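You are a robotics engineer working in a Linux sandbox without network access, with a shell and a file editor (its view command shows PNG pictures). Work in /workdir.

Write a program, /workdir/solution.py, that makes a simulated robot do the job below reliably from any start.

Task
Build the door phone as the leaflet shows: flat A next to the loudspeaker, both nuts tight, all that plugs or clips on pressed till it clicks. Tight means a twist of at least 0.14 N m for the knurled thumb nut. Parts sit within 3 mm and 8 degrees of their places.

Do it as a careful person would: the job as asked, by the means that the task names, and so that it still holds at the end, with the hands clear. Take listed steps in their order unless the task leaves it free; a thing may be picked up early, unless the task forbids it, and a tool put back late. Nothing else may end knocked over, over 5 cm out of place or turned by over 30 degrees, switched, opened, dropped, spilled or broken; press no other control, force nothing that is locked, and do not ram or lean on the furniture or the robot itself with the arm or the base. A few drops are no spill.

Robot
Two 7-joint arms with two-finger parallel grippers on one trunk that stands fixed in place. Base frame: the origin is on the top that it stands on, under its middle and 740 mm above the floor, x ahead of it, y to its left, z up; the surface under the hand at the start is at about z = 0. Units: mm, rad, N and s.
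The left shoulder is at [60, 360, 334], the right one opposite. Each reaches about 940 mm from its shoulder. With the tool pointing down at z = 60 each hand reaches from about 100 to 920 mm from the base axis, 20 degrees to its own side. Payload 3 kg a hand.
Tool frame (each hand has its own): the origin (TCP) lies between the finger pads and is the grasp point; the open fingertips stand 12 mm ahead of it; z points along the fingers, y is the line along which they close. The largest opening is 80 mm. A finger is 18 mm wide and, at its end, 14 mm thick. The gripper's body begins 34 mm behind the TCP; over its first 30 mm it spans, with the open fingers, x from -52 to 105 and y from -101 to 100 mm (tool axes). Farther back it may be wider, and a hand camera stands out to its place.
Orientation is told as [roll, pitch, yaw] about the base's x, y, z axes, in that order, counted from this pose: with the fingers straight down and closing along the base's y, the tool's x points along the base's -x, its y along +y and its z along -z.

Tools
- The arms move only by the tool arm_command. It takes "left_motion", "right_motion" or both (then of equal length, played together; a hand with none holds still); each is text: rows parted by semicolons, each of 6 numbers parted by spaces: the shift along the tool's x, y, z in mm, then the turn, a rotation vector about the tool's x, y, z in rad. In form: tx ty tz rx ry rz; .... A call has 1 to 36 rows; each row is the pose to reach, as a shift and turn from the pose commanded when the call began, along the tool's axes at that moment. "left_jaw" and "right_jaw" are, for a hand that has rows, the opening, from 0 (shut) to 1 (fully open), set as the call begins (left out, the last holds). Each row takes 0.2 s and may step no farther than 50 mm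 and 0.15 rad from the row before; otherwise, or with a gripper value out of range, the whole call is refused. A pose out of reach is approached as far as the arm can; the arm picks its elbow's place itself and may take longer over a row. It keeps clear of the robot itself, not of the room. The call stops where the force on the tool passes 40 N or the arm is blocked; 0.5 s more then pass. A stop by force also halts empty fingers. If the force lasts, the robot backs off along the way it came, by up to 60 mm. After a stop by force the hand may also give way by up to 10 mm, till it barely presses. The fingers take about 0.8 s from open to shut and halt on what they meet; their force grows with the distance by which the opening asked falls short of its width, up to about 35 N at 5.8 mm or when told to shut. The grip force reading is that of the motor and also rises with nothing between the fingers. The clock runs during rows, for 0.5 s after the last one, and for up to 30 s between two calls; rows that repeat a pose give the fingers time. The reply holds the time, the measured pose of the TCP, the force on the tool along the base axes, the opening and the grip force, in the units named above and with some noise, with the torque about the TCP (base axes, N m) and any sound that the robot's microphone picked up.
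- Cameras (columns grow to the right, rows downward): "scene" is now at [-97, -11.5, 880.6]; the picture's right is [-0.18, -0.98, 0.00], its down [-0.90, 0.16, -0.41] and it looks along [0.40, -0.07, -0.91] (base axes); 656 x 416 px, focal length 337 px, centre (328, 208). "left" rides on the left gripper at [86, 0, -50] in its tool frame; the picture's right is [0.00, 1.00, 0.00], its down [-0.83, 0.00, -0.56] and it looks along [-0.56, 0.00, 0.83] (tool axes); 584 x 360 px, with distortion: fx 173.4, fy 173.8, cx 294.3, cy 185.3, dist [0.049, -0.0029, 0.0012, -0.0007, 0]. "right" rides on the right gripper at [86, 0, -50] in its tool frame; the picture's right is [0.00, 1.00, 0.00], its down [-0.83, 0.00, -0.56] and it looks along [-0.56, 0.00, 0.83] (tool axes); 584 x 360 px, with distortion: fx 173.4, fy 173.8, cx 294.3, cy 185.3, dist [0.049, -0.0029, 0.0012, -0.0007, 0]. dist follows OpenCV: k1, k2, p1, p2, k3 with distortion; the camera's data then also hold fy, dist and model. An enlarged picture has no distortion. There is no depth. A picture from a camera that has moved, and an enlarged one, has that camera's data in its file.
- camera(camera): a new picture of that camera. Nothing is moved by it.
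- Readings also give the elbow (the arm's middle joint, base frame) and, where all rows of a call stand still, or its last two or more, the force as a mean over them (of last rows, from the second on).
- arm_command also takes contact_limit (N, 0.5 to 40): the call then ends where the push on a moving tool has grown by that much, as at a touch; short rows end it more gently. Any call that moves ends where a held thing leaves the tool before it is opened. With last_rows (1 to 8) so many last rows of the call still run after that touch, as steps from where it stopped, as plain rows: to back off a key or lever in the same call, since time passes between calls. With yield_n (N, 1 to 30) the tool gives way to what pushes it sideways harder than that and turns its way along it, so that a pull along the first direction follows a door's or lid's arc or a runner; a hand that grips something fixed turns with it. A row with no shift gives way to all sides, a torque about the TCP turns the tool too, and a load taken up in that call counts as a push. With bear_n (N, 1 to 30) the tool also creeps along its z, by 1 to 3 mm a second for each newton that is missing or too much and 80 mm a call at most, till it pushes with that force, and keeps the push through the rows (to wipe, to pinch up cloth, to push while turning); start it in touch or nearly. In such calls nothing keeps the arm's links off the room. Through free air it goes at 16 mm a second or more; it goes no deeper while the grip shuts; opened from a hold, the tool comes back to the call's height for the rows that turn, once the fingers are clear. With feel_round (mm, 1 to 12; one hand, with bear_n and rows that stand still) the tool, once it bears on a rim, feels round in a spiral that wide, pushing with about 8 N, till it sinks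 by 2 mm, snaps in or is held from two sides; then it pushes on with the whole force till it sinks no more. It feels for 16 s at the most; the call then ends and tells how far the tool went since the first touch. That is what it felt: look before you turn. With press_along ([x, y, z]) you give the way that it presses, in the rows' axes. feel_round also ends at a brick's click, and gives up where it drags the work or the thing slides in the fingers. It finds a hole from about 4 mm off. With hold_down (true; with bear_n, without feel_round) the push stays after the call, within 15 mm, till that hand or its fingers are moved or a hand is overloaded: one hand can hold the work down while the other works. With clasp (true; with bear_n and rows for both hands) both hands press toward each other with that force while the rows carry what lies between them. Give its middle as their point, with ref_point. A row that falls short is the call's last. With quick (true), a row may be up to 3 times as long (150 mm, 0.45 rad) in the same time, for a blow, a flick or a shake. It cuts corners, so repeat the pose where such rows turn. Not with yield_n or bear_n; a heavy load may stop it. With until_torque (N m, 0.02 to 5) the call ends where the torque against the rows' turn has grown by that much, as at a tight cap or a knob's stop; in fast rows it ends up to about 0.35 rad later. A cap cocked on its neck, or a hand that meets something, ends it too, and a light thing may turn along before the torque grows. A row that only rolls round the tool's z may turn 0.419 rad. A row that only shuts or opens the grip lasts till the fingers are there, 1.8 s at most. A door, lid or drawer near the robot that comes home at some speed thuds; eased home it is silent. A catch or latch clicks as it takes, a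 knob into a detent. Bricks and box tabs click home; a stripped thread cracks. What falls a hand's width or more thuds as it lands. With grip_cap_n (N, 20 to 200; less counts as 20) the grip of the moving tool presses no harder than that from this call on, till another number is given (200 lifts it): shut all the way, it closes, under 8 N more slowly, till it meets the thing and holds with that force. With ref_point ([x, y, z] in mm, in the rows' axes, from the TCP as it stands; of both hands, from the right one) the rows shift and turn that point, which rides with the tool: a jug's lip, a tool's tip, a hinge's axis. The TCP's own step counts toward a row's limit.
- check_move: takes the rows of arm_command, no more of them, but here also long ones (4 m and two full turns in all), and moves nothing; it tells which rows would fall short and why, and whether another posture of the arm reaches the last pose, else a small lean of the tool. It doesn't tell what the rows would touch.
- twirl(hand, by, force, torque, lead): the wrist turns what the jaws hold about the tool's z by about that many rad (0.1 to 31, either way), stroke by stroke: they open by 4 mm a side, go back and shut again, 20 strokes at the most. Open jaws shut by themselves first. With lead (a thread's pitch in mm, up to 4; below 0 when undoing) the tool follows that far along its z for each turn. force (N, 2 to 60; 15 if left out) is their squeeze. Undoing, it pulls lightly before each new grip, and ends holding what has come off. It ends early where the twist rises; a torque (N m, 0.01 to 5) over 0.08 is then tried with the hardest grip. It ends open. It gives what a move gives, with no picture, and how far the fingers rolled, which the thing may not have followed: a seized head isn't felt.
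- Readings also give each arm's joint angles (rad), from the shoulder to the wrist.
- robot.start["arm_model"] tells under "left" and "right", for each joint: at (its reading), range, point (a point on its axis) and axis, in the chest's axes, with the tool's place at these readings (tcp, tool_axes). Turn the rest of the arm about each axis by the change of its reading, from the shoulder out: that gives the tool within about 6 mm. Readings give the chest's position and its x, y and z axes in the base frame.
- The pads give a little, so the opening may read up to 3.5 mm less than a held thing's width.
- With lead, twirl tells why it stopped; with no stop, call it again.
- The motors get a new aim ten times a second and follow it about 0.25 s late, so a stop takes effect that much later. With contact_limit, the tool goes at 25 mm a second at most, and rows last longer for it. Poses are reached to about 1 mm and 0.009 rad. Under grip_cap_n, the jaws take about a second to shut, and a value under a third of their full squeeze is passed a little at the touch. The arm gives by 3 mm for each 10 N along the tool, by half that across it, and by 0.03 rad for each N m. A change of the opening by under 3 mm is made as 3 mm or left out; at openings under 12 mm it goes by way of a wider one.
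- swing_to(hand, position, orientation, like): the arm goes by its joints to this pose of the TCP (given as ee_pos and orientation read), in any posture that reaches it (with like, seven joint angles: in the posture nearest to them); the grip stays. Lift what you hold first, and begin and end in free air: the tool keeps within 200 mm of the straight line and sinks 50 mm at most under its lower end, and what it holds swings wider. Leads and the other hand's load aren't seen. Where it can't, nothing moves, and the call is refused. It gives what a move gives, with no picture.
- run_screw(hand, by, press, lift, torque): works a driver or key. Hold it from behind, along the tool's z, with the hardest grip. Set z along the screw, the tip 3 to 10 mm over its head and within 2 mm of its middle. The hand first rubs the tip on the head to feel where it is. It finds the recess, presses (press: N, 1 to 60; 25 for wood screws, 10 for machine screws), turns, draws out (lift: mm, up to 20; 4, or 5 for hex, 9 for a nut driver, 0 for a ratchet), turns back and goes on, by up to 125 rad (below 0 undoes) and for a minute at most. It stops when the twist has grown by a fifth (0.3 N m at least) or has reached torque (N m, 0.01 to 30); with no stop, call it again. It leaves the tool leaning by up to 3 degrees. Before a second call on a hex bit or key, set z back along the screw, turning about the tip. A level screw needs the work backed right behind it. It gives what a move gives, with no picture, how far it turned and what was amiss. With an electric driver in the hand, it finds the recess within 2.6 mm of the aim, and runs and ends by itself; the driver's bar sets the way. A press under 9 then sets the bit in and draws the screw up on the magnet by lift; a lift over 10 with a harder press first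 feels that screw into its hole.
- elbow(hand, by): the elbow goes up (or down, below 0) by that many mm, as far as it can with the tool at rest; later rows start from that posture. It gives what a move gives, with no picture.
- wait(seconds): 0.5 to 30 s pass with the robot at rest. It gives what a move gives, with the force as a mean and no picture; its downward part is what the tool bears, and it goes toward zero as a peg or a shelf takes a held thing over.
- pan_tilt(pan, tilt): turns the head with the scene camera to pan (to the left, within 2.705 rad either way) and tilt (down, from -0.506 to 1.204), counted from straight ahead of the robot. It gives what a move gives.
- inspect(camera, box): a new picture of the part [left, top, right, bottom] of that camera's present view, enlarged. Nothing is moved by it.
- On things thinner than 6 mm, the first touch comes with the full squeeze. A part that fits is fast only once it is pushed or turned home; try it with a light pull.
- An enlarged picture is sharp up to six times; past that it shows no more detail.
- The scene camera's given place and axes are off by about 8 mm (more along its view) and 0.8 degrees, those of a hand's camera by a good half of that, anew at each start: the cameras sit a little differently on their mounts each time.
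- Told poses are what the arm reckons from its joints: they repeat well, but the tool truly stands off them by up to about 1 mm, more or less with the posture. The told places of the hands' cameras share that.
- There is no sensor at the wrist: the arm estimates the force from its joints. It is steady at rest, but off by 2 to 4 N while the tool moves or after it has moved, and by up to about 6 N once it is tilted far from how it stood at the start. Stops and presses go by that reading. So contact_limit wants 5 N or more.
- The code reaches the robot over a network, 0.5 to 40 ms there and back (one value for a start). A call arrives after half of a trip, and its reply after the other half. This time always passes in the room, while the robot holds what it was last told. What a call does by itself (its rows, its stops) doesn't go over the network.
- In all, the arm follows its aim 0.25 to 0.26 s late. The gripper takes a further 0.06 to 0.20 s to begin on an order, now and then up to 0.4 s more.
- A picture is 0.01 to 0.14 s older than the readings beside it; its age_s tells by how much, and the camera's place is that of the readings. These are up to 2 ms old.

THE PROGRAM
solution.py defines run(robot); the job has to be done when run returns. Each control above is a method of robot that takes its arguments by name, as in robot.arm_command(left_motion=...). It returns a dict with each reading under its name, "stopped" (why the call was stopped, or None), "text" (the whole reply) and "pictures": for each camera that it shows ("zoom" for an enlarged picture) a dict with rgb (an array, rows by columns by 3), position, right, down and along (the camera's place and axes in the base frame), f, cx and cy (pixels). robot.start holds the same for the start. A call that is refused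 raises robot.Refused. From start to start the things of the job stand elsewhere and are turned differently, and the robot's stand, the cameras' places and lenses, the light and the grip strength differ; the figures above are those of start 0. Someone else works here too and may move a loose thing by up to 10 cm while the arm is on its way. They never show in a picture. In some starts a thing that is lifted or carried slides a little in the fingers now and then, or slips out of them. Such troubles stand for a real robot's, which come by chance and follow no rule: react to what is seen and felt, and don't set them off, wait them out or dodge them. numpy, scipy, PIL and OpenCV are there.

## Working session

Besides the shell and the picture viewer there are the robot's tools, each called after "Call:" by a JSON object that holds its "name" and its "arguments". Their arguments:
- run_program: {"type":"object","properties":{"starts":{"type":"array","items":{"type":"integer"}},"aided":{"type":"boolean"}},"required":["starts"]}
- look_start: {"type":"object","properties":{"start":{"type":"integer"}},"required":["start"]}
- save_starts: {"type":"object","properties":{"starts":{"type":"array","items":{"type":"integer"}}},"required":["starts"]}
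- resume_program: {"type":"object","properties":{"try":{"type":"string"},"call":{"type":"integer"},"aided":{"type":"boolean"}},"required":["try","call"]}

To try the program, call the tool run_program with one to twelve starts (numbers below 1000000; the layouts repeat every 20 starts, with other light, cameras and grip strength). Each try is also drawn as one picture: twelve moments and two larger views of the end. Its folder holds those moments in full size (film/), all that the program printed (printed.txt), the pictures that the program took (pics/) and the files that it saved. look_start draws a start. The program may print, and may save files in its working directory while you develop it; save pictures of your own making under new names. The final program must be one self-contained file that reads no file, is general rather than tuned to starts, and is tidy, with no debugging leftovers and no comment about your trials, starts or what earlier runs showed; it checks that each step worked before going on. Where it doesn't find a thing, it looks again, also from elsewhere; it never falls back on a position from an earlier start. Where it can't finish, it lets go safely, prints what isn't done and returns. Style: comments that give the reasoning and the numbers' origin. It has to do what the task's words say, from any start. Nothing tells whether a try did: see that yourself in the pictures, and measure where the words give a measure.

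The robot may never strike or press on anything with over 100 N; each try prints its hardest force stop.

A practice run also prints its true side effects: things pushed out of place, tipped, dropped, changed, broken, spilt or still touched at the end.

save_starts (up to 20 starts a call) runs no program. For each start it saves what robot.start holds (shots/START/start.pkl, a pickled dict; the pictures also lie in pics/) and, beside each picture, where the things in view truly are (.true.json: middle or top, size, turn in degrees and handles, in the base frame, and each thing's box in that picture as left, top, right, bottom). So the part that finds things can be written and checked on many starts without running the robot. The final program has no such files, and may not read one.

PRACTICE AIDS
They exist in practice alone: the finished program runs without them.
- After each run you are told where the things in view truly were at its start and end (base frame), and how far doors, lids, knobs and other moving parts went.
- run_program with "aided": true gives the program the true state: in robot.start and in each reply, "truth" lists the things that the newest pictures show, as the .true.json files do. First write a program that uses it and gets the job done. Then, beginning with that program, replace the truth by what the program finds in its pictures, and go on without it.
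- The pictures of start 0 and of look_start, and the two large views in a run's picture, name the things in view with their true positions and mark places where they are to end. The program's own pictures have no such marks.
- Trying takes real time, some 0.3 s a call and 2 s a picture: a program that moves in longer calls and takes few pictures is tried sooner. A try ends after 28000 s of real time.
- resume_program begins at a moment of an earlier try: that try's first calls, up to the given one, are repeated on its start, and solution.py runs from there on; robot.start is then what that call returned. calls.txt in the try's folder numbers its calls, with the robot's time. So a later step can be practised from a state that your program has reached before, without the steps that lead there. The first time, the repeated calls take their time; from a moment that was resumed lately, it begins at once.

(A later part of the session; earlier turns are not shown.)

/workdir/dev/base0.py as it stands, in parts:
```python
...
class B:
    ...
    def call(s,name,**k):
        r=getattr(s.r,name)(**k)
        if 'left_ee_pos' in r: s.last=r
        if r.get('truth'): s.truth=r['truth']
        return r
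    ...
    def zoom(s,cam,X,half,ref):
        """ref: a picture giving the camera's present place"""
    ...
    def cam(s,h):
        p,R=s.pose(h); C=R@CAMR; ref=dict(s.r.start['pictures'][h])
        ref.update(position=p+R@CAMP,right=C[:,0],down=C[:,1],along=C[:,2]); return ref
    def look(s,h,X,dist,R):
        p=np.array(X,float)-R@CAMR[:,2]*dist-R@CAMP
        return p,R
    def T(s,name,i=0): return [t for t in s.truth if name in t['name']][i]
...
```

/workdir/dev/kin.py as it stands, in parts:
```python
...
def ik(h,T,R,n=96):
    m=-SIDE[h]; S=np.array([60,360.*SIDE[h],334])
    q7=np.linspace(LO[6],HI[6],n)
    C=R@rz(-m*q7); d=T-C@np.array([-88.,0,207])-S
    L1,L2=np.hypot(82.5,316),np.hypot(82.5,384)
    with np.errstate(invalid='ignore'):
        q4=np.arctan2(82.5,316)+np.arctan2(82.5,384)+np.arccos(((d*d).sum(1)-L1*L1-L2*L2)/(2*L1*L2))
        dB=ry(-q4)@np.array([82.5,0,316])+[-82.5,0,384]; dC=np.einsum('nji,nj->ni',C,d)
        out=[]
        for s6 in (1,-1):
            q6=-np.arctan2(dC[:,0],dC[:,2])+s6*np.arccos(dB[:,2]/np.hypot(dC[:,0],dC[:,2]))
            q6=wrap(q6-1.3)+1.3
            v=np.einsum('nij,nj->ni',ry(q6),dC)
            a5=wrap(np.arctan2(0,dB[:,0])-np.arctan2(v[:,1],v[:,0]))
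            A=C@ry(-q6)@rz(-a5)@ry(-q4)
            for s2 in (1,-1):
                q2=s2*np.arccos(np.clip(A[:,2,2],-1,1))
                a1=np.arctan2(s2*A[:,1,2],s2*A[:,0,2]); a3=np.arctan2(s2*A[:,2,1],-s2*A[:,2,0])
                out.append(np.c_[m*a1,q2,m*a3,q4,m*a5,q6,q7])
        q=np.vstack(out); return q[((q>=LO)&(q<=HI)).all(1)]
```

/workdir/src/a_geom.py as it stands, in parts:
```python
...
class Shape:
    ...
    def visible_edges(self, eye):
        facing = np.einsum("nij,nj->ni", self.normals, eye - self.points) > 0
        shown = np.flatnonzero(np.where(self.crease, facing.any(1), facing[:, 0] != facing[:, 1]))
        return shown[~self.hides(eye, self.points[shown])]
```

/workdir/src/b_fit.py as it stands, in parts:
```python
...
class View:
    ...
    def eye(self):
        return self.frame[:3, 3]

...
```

View /workdir/v/a.png

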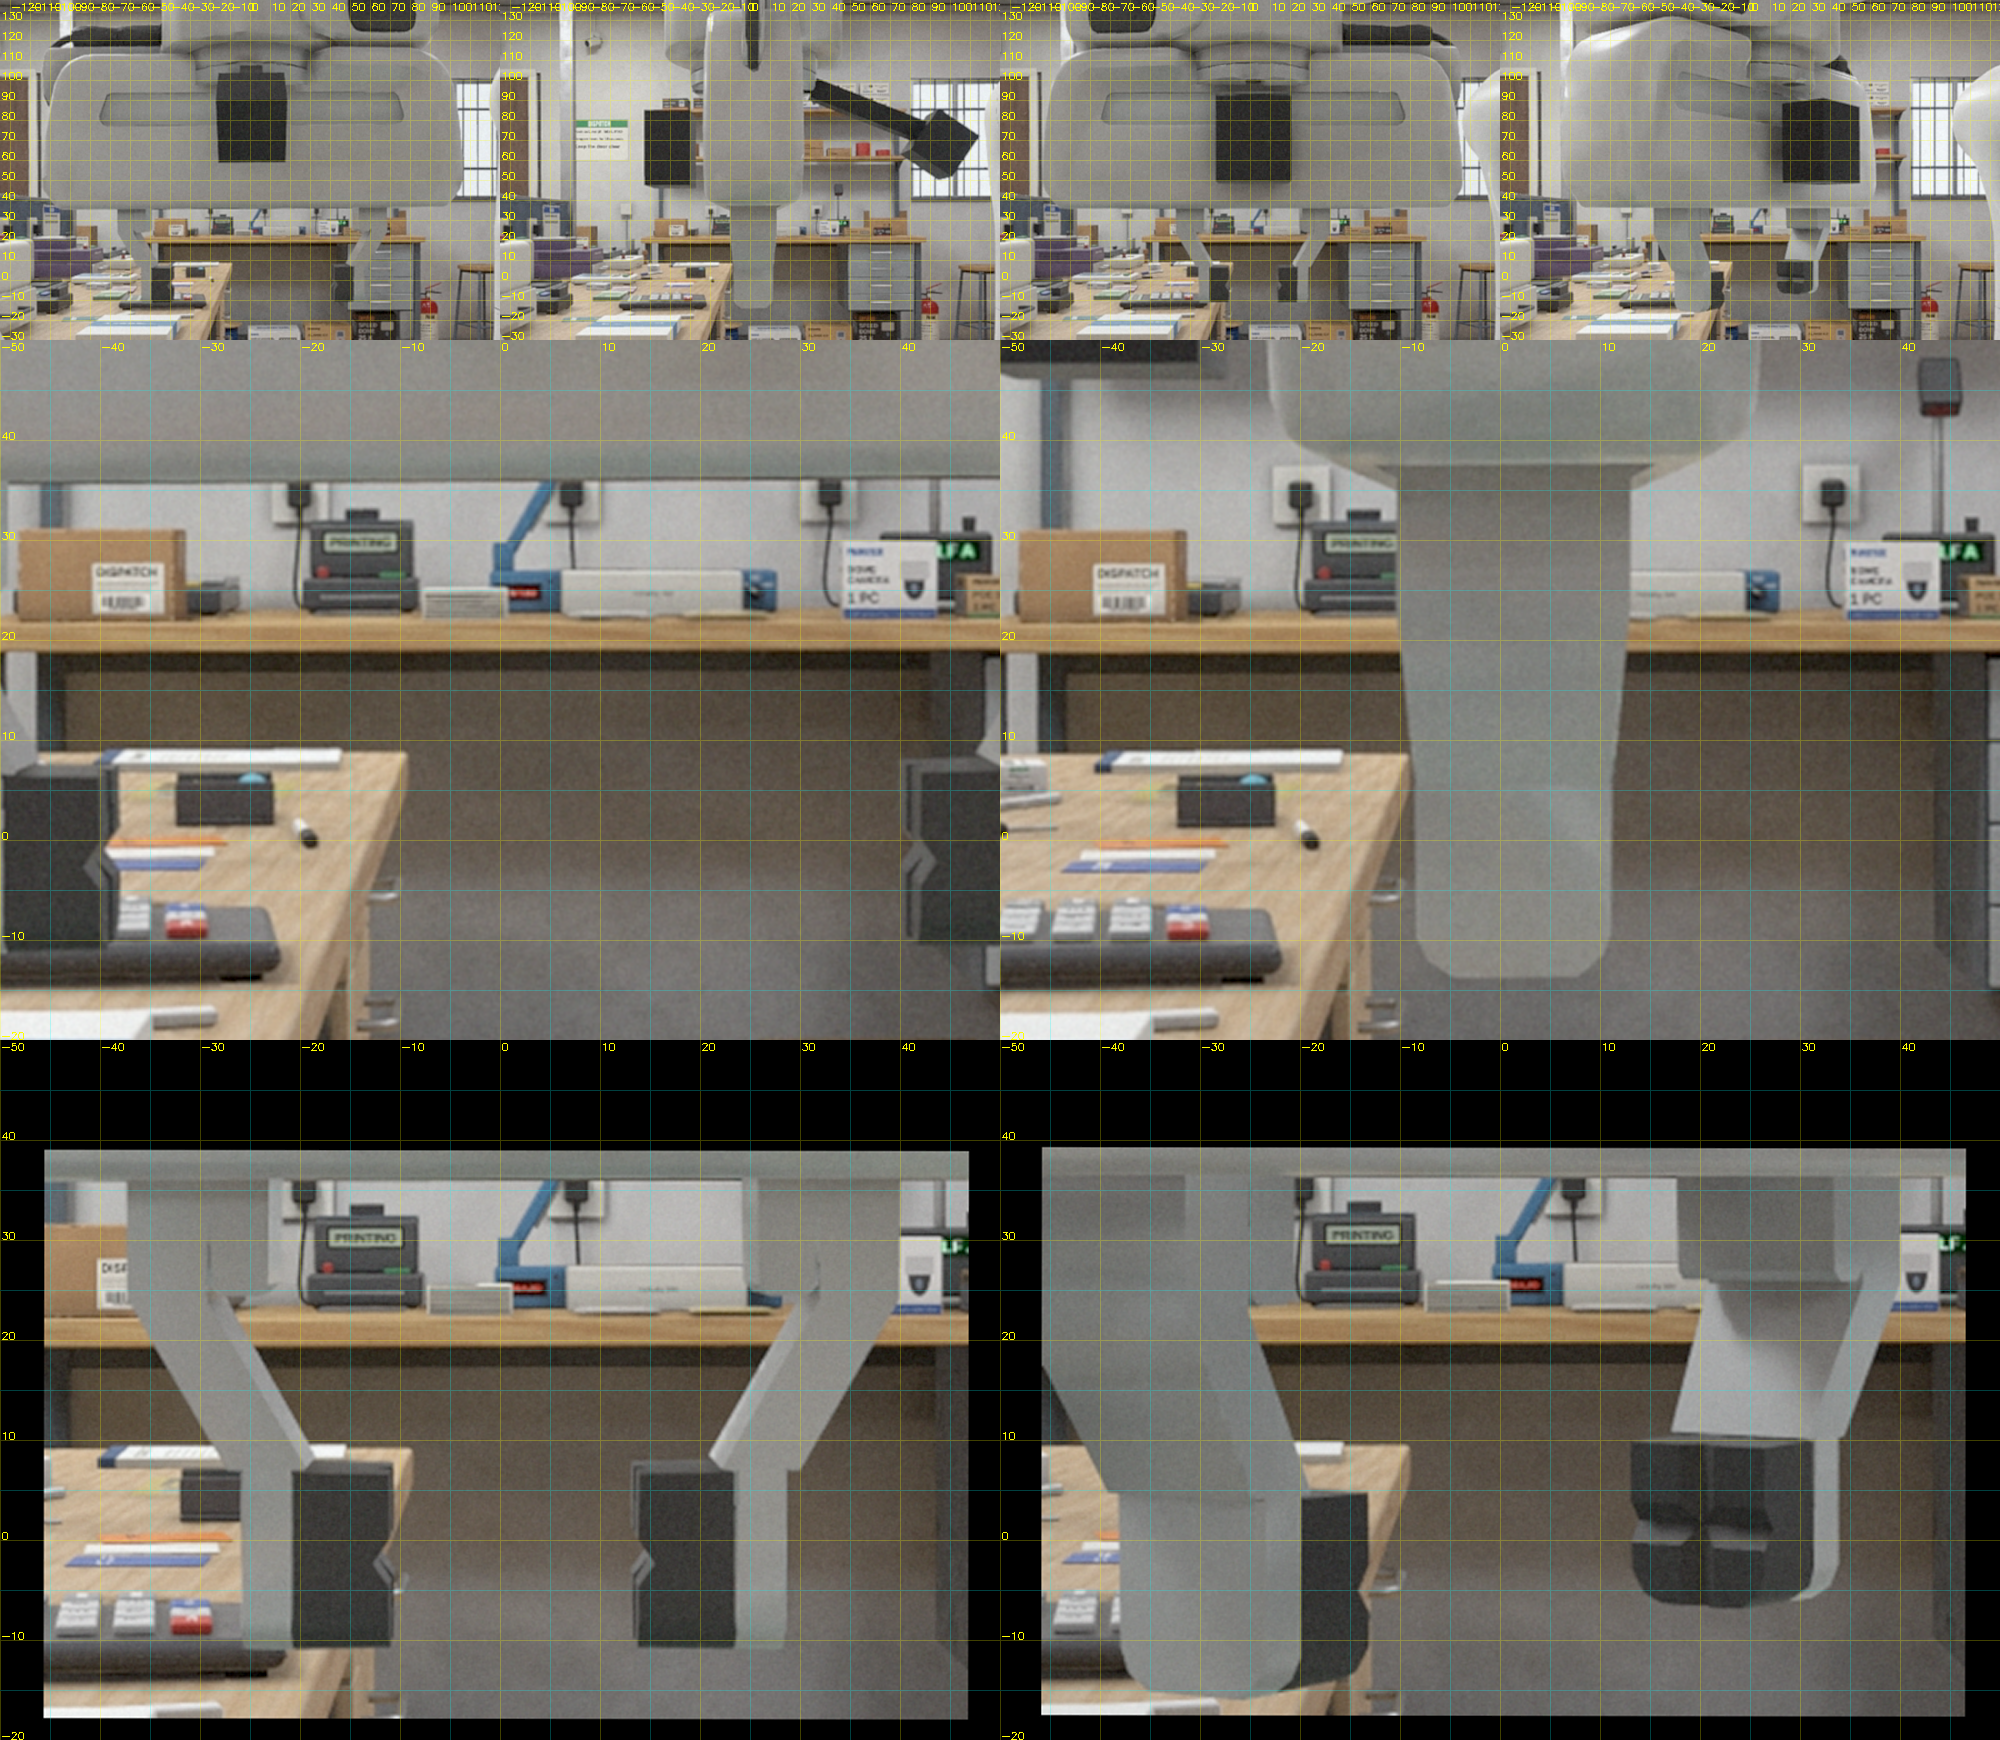

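```bash
cd /workdir
cat > src/d_arm.py <<'EOF'


# ---------------------------------------------------------------------------
# The arms: joints, bodies, and their distance to things
# ---------------------------------------------------------------------------

HANDS = {"left": 1, "right": -1}
OTHER = {"left": "right", "right": "left"}
# Link lengths as arm_model gives them, each in the frame of the joint before it.
UPPER_ARM, FOREARM, WRIST = np.array([[82.5, 0, 316], [-82.5, 0, 384], [-88, 0, 207]])
LOWEST = np.array([-2.862, -1.728, -2.862, 0.105, -2.862, -0.576, -3.648])
HIGHEST = np.array([2.862, 1.728, 2.862, 3.037, 2.862, 3.124, 2.077])
FINGERTIP = 12.0  # ahead of the TCP
FULL_OPENING = 80.0


def shoulder(hand):
    return np.array([60.0, 360.0 * HANDS[hand], 334.0])


def about(axis, angles):
    """Rotations about y (axis 1) or z (axis 2), one for each angle."""
    i, j = (axis + 1) % 3, (axis + 2) % 3
    result = np.zeros(np.shape(angles) + (3, 3))
    result[..., axis, axis] = 1
    result[..., i, i] = result[..., j, j] = np.cos(angles)
    result[..., j, i] = np.sin(angles)
    result[..., i, j] = -np.sin(angles)
    return result


def wrapped(angle):
    return (angle + np.pi) % (2 * np.pi) - np.pi


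def mirrored(hand, joints):
    """The left arm counts its joints 1, 3, 5 and 7 the other way round."""
    return joints * np.array([-HANDS[hand], 1] * 4)[:7]


def postures(hand, tool, count=72):
    """All joint angles that reach this pose, sampled along the last joint's range."""
    q7 = np.linspace(LOWEST[6], HIGHEST[6], count)
    wrist = tool[:3, :3] @ about(2, HANDS[hand] * q7)
    span = tool[:3, 3] - wrist @ WRIST - shoulder(hand)
    upper, fore = np.linalg.norm(UPPER_ARM), np.linalg.norm(FOREARM)
    stretched = np.arctan2(UPPER_ARM[0], UPPER_ARM[2]) - np.arctan2(FOREARM[0], FOREARM[2])
    found = []
    with np.errstate(invalid="ignore"):
        q4 = stretched + np.arccos(((span ** 2).sum(1) - upper ** 2 - fore ** 2) / (2 * upper * fore))
        in_forearm = about(1, -q4) @ UPPER_ARM + FOREARM
        in_wrist = np.einsum("nji,nj->ni", wrist, span)
        swing = np.arccos(in_forearm[:, 2] / np.hypot(in_wrist[:, 0], in_wrist[:, 2]))
        for side in (1, -1):
            q6 = wrapped(side * swing - np.arctan2(in_wrist[:, 0], in_wrist[:, 2]) - 1.3) + 1.3
            bent = np.einsum("nij,nj->ni", about(1, q6), in_wrist)
            q5 = wrapped(np.arctan2(0, in_forearm[:, 0]) - np.arctan2(bent[:, 1], bent[:, 0]))
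            top = wrist @ about(1, -q6) @ about(2, -q5) @ about(1, -q4)
            for lean in (1, -1):
                found.append(np.c_[np.arctan2(lean * top[:, 1, 2], lean * top[:, 0, 2]),
                                   lean * np.arccos(np.clip(top[:, 2, 2], -1, 1)),
                                   np.arctan2(lean * top[:, 2, 1], -lean * top[:, 2, 0]),
                                   q4, q5, q6, -HANDS[hand] * q7])
        joints = mirrored(hand, np.vstack(found))
        return joints[((joints >= LOWEST) & (joints <= HIGHEST)).all(1)]


def beads(start, end, count, radius):
    """A row of balls, as (x, y, z, radius)."""
    return np.c_[np.linspace(start, end, count), np.full(count, radius)]


def carried(origins, axes, balls):
    """Balls given in a link's frame, for many placings of that link."""
    centres = origins[..., None, :] + balls[:, :3] @ np.swapaxes(axes, -1, -2)
    return np.concatenate([centres, np.broadcast_to(balls[:, 3:], centres.shape[:-1] + (1,))], -1)


# The gripper's body, the block on its back and its camera, as the other hand's camera shows them.
GRIPPER_BODY = np.vstack([beads([x, -91, z], [x, 91, z], 11, 12) for x in (-11, 11) for z in (-46, -85)]
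                         + [beads([-40, y, -58], [-40, y, -74], 2, 14) for y in (-6, 6)]
                         + [beads([88, 0, -67], [88, 0, -67], 1, 21), beads([40, 0, -90], [65, 0, -78], 2, 10)])


def finger_balls(opening):
    """Pads 18 x 18 x 15 mm, on stems that flare to 26 mm at 22 mm behind the TCP."""
    balls = []
    for z, inner, outer, half in ((10, 2, 13, 6), (6, 2, 13, 7), (1, 2, 13, 7), (-4, 2, 13, 7),
                                  (-11, 12, 17, 8), (-20, 16, 23, 8), (-30, 14, 24, 8)):
        for x, side in itertools.product((-half, 0, half), (-1, 1)):
            balls.append(beads([x, side * (opening / 2 + inner), z], [x, side * (opening / 2 + outer), z], 3, 2))
    return np.vstack(balls)


def arm_balls(hand, joints):
    """For rows of joint angles: balls round the upper arm, the forearm and the wrist; and the tool."""
    q = mirrored(hand, np.atleast_2d(joints))
    root = np.broadcast_to(shoulder(hand), (len(q), 3))
    turret = about(2, q[:, 0])
    upper = turret @ about(1, q[:, 1]) @ about(2, q[:, 2])
    elbow = root + upper @ UPPER_ARM
    fore = upper @ about(1, q[:, 3])
    pivot = elbow + fore @ FOREARM
    twisted = fore @ about(2, q[:, 4])
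    wrist = twisted @ about(1, q[:, 5])
    tools = np.tile(np.eye(4), (len(q), 1, 1))
    tools[:, :3, 3], tools[:, :3, :3] = pivot + wrist @ WRIST, wrist @ about(2, q[:, 6])
    inner = np.concatenate([carried(root, turret, beads([0, -70, 0], [0, 70, 0], 3, 58)),
                            carried(root, upper, beads([0, 0, 70], [0, 0, 210], 3, 58))], 1)
    middle = np.concatenate([carried(elbow, fore, beads([0, -55, 0], [0, 55, 0], 3, 58)),
                             carried(elbow, fore, beads([-82, 0, 90], [-82, 0, 170], 2, 58)),
                             carried(pivot, twisted, beads([0, 70, -160], [0, 85, -70], 3, 32))], 1)
    outer = np.concatenate([carried(pivot, twisted, beads([0, 0, 0], [0, 75, 0], 2, 52)),
                            carried(pivot, wrist, beads([-88, 0, -10], [-88, 0, 75], 3, 46))], 1)
    return inner, middle, outer, tools


def trunk_balls():
    """The arms' fixed columns, wider at the foot, and the camera's pole between them."""
    balls = [beads([10, 0, 0], [-50, 0, 800], 17, 50)]
    for side in HANDS.values():
        balls += [beads([55, 360 * side, 20], [55, 360 * side, 90], 2, 88),
                  beads([60, 360 * side, 160], [60, 360 * side, 280], 3, 62)]
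    return np.vstack(balls)


TRUNK = trunk_balls()


def ball_gap(a, b):
    """Least gap between two sets of balls, for each placing."""
    apart = np.linalg.norm(a[..., :, None, :3] - b[..., None, :, :3], axis=-1)
    return (apart - a[..., :, None, 3] - b[..., None, :, 3]).min((-1, -2))


class Blocks:
    """Boxes and cylinders that the robot has to keep off: (frame, size, is round)."""

    def __init__(self, blocks):
        self.frames = np.array([frame for frame, _, _ in blocks])
        self.halves = np.array([size for _, size, _ in blocks]) / 2
        self.round = np.array([is_round for _, _, is_round in blocks])

    def gaps(self, balls):
        """Gap between each ball (rows) and each block (columns)."""
        offset = balls[..., None, :3] - self.frames[:, :3, 3]
        local = np.abs(np.einsum("...bi,bij->...bj", offset, self.frames[:, :3, :3]))
        local[..., 0] = np.where(self.round, np.hypot(local[..., 0], local[..., 1]), local[..., 0])
        local[..., 1] = np.where(self.round, -1e4, local[..., 1])
        beyond = local - self.halves
        return (np.linalg.norm(np.maximum(beyond, 0), axis=-1) + np.minimum(beyond.max(-1), 0)
                - balls[..., 3:])

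    def gap(self, balls):
        return self.gaps(balls).min((-1, -2))
EOF
cat > dev/build.py <<'EOF'
import glob,sys
def source(skip=()):
    return ''.join(open(f).read() for f in sorted(glob.glob('/workdir/src/[a-z]*.py')) if not any(s in f for s in skip))
if __name__=='__main__':
    open('/workdir/solution.py','w').write(source()+''.join('\n\n'+open(f).read() for f in sys.argv[1:]))
EOF
cat > dev/x_survey.py <<'EOF'
import sys; sys.path.insert(0,'/workdir/dev')
import base0, pickle
def run(robot):
    b=base0.B(robot); shots=[]; truth={}
    rmat=base0.rmat
    def note(T):
        for t in T or []:
            if not any(u['name']==t['name'] and np.linalg.norm(np.subtract(u['centre'],t['centre']))<3 for u in truth.values()): truth[len(truth)]=t
    note(b.truth)
    B=np.array(b.T('board')['centre']); C=B+[-50,0,14]
    def shot(tag,h,box):
        r=b.call('inspect',camera=h,box=box); note(r.get('truth'))
        shots.append((tag,h,r['pictures']['zoom'],{k:v for k,v in b.last.items() if k not in('pictures','text','truth')}))
    b.swing('right',[380,-360,450],rmat([0,0,0]),False)
    for h,s in (('left',1),('right',-1)):
        az=np.arctan2(C[1]-360*s,C[0]-60)
        for k in (-1,0,1):
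            yaw=az-s*(0.785+k*1.5)
            R=rmat([0,0.15 if k else 0.3,yaw]); p,R=b.look(h,C,250,R)
            if b.swing(h,p,R,False):
                z=b.zoom(h,C,95,b.cam(h)); shots.append(('cal',h,z,{k:v for k,v in b.last.items() if k not in('pictures','text','truth')}))
        X=B+[-15,s*235,0]
        R=rmat([0,0.35,0]); p=X+[0,0,400]-R@base0.CAMP
        b.swing(h,p,R,False)
        for dx in (-95,95):
            for dy in (-125,125):
                z=b.zoom(h,X+[dx,dy,0],105,b.cam(h)); note(b.truth); shots.append(('survey',h,z,{k:v for k,v in b.last.items() if k not in('pictures','text','truth')}))
        r=b.call('camera',camera=h); note(b.truth); shots.append(('wide',h,r['pictures'][h],{k:v for k,v in b.last.items() if k not in('pictures','text','truth')}))
        if s>0: b.swing(h,[380,360,450],rmat([0,0,0]),False)
    pickle.dump((shots,list(truth.values())),open('survey.pkl','wb'))
    print(len(truth))
EOF
python3 dev/build.py dev/x_survey.py
```

```text
(no output)
```

Call:
{"name": "run_program", "arguments": {"starts": [16], "aided": true}}

```text
start 16: the program ran to its end; ended at 25 s after 26 calls; force stops 0; side effects: none; picture: runs/007_start16/film.png
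truly, at the start (base frame, mm): round loudspeaker middle [299.0, 61.0, 17.0], turned -171.0 degrees; red name plate middle [292.0, -364.0, 22.0], turned -92.0 degrees; yellow name plate middle [250.0, -498.0, 7.0], turned 31.0 degrees; teal name plate middle [408.0, -338.0, 22.0], turned -151.0 degrees; door phone cover middle [375.0, -120.0, 24.0], turned -90.0 degrees; camera module middle [159.0, -100.0, 24.0], turned -129.0 degrees; fob reader middle [255.0, 211.0, 19.0], turned -156.0 degrees; steel bell push middle [306.0, -292.0, 15.0], turned -168.0 degrees; steel bell push middle [257.0, -443.0, 15.0], turned -129.0 degrees; knurled thumb nut middle [335.0, -320.0, 17.0], turned -90.0 degrees; knurled thumb nut middle [335.0, -380.0, 17.0], turned -90.0 degrees; lens bezel middle [340.0, -515.0, 6.0], turned -138.0 degrees; rain hood middle [285.0, 136.0, 35.0], turned -94.0 degrees; door phone leaflet middle [533.0, -120.0, 133.0], turned -90.0 degrees; green job board middle [290.0, -120.0, 9.0], turned -90.0 degrees; door phone chassis middle [240.0, -120.0, 30.0], turned -90.0 degrees
truly, at the end (base frame, mm): round loudspeaker middle [299.0, 61.0, 17.0], turned -171.0 degrees; red name plate middle [292.0, -364.0, 22.0], turned -92.0 degrees; yellow name plate middle [250.0, -498.0, 7.0], turned 31.0 degrees; teal name plate middle [408.0, -338.0, 22.0], turned -151.0 degrees; door phone cover middle [375.0, -120.0, 24.0], turned -90.0 degrees; camera module middle [159.0, -100.0, 24.0], turned -129.0 degrees; fob reader middle [255.0, 211.0, 19.0], turned -156.0 degrees; steel bell push middle [306.0, -292.0, 15.0], turned -168.0 degrees; steel bell push middle [195.0, -539.0, 7.0], turned -13.0 degrees; steel bell push middle [257.0, -443.0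, 15.0], turned -129.0 degrees; knurled thumb nut middle [335.0, -320.0, 17.0], turned -90.0 degrees; knurled thumb nut middle [335.0, -380.0, 17.0], turned -90.0 degrees; lens bezel middle [340.0, -515.0, 6.0], turned -138.0 degrees; rain hood middle [285.0, 136.0, 35.0], turned -94.0 degrees; door phone leaflet middle [533.0, -120.0, 133.0], turned -90.0 degrees; orange t-shirt middle [361.0, 369.0, 46.0], its own corners (two of the hem, then the upper outer ends) [[405.0, 468.0, 2.0], [385.0, 435.0, 1.0], [321.0, 465.0, 30.0], [336.0, 466.0, 4.0]], the middle of its top edge [339.0, 310.0, 78.0], 12% lying open
18
```

```bash
cd /workdir; cat runs/007*/printed.txt; python3 dev/mont.py 7 1-60 -c 4 -r -w 480 -g 1.3
```

```text
18
```

View /workdir/v/a.png

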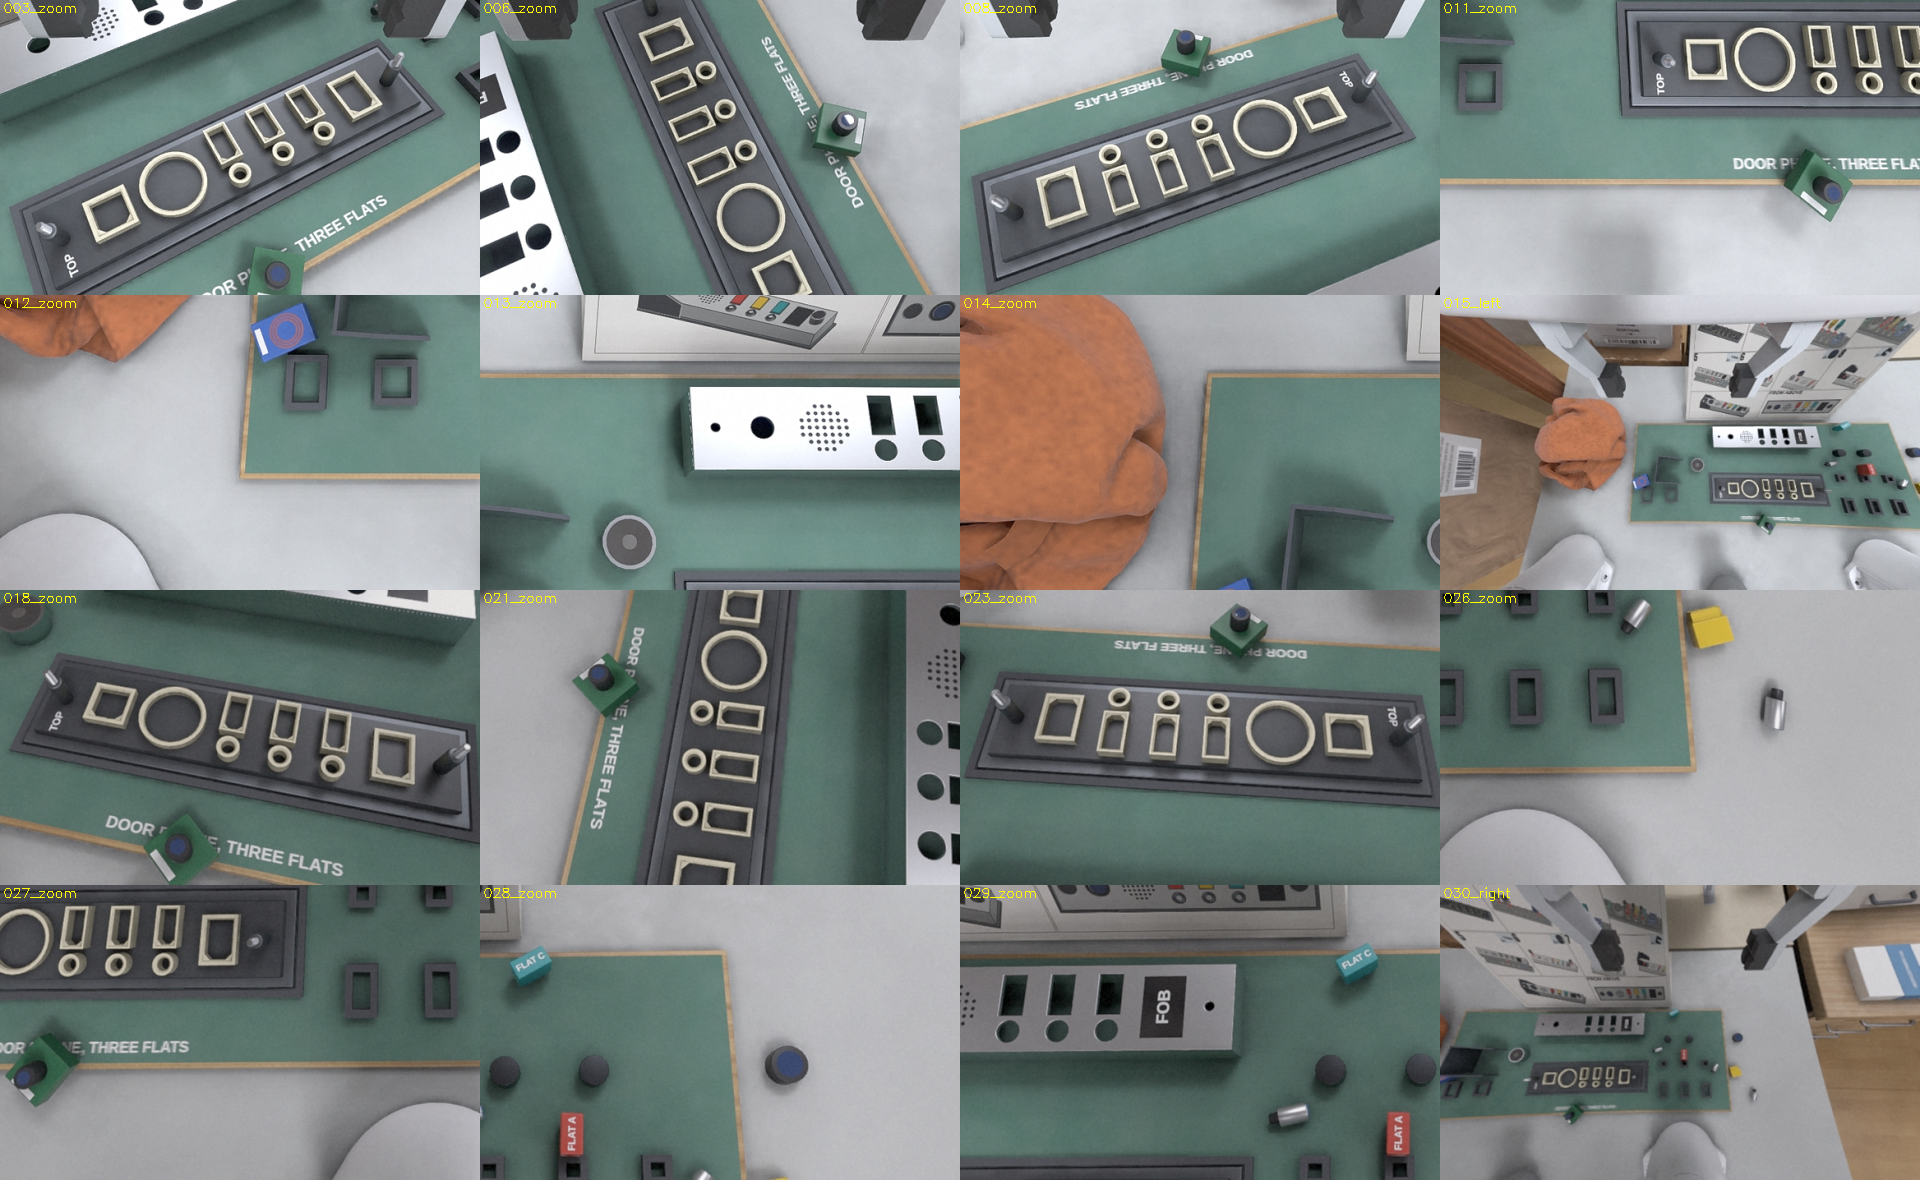

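```bash
cd /workdir; sed -i 's/X=B+\[-15,s\*235,0\]/X=B+[-27,s*235,0]/; s/for dx in (-95,95)/for dx in (-85,85)/; s/for dy in (-125,125)/for dy in (-95,95)/; s/X+\[dx,dy,0\],105/X+[dx,dy,0],108/' dev/x_survey.py; python3 dev/build.py dev/x_survey.py
```

```text
(no output)
```

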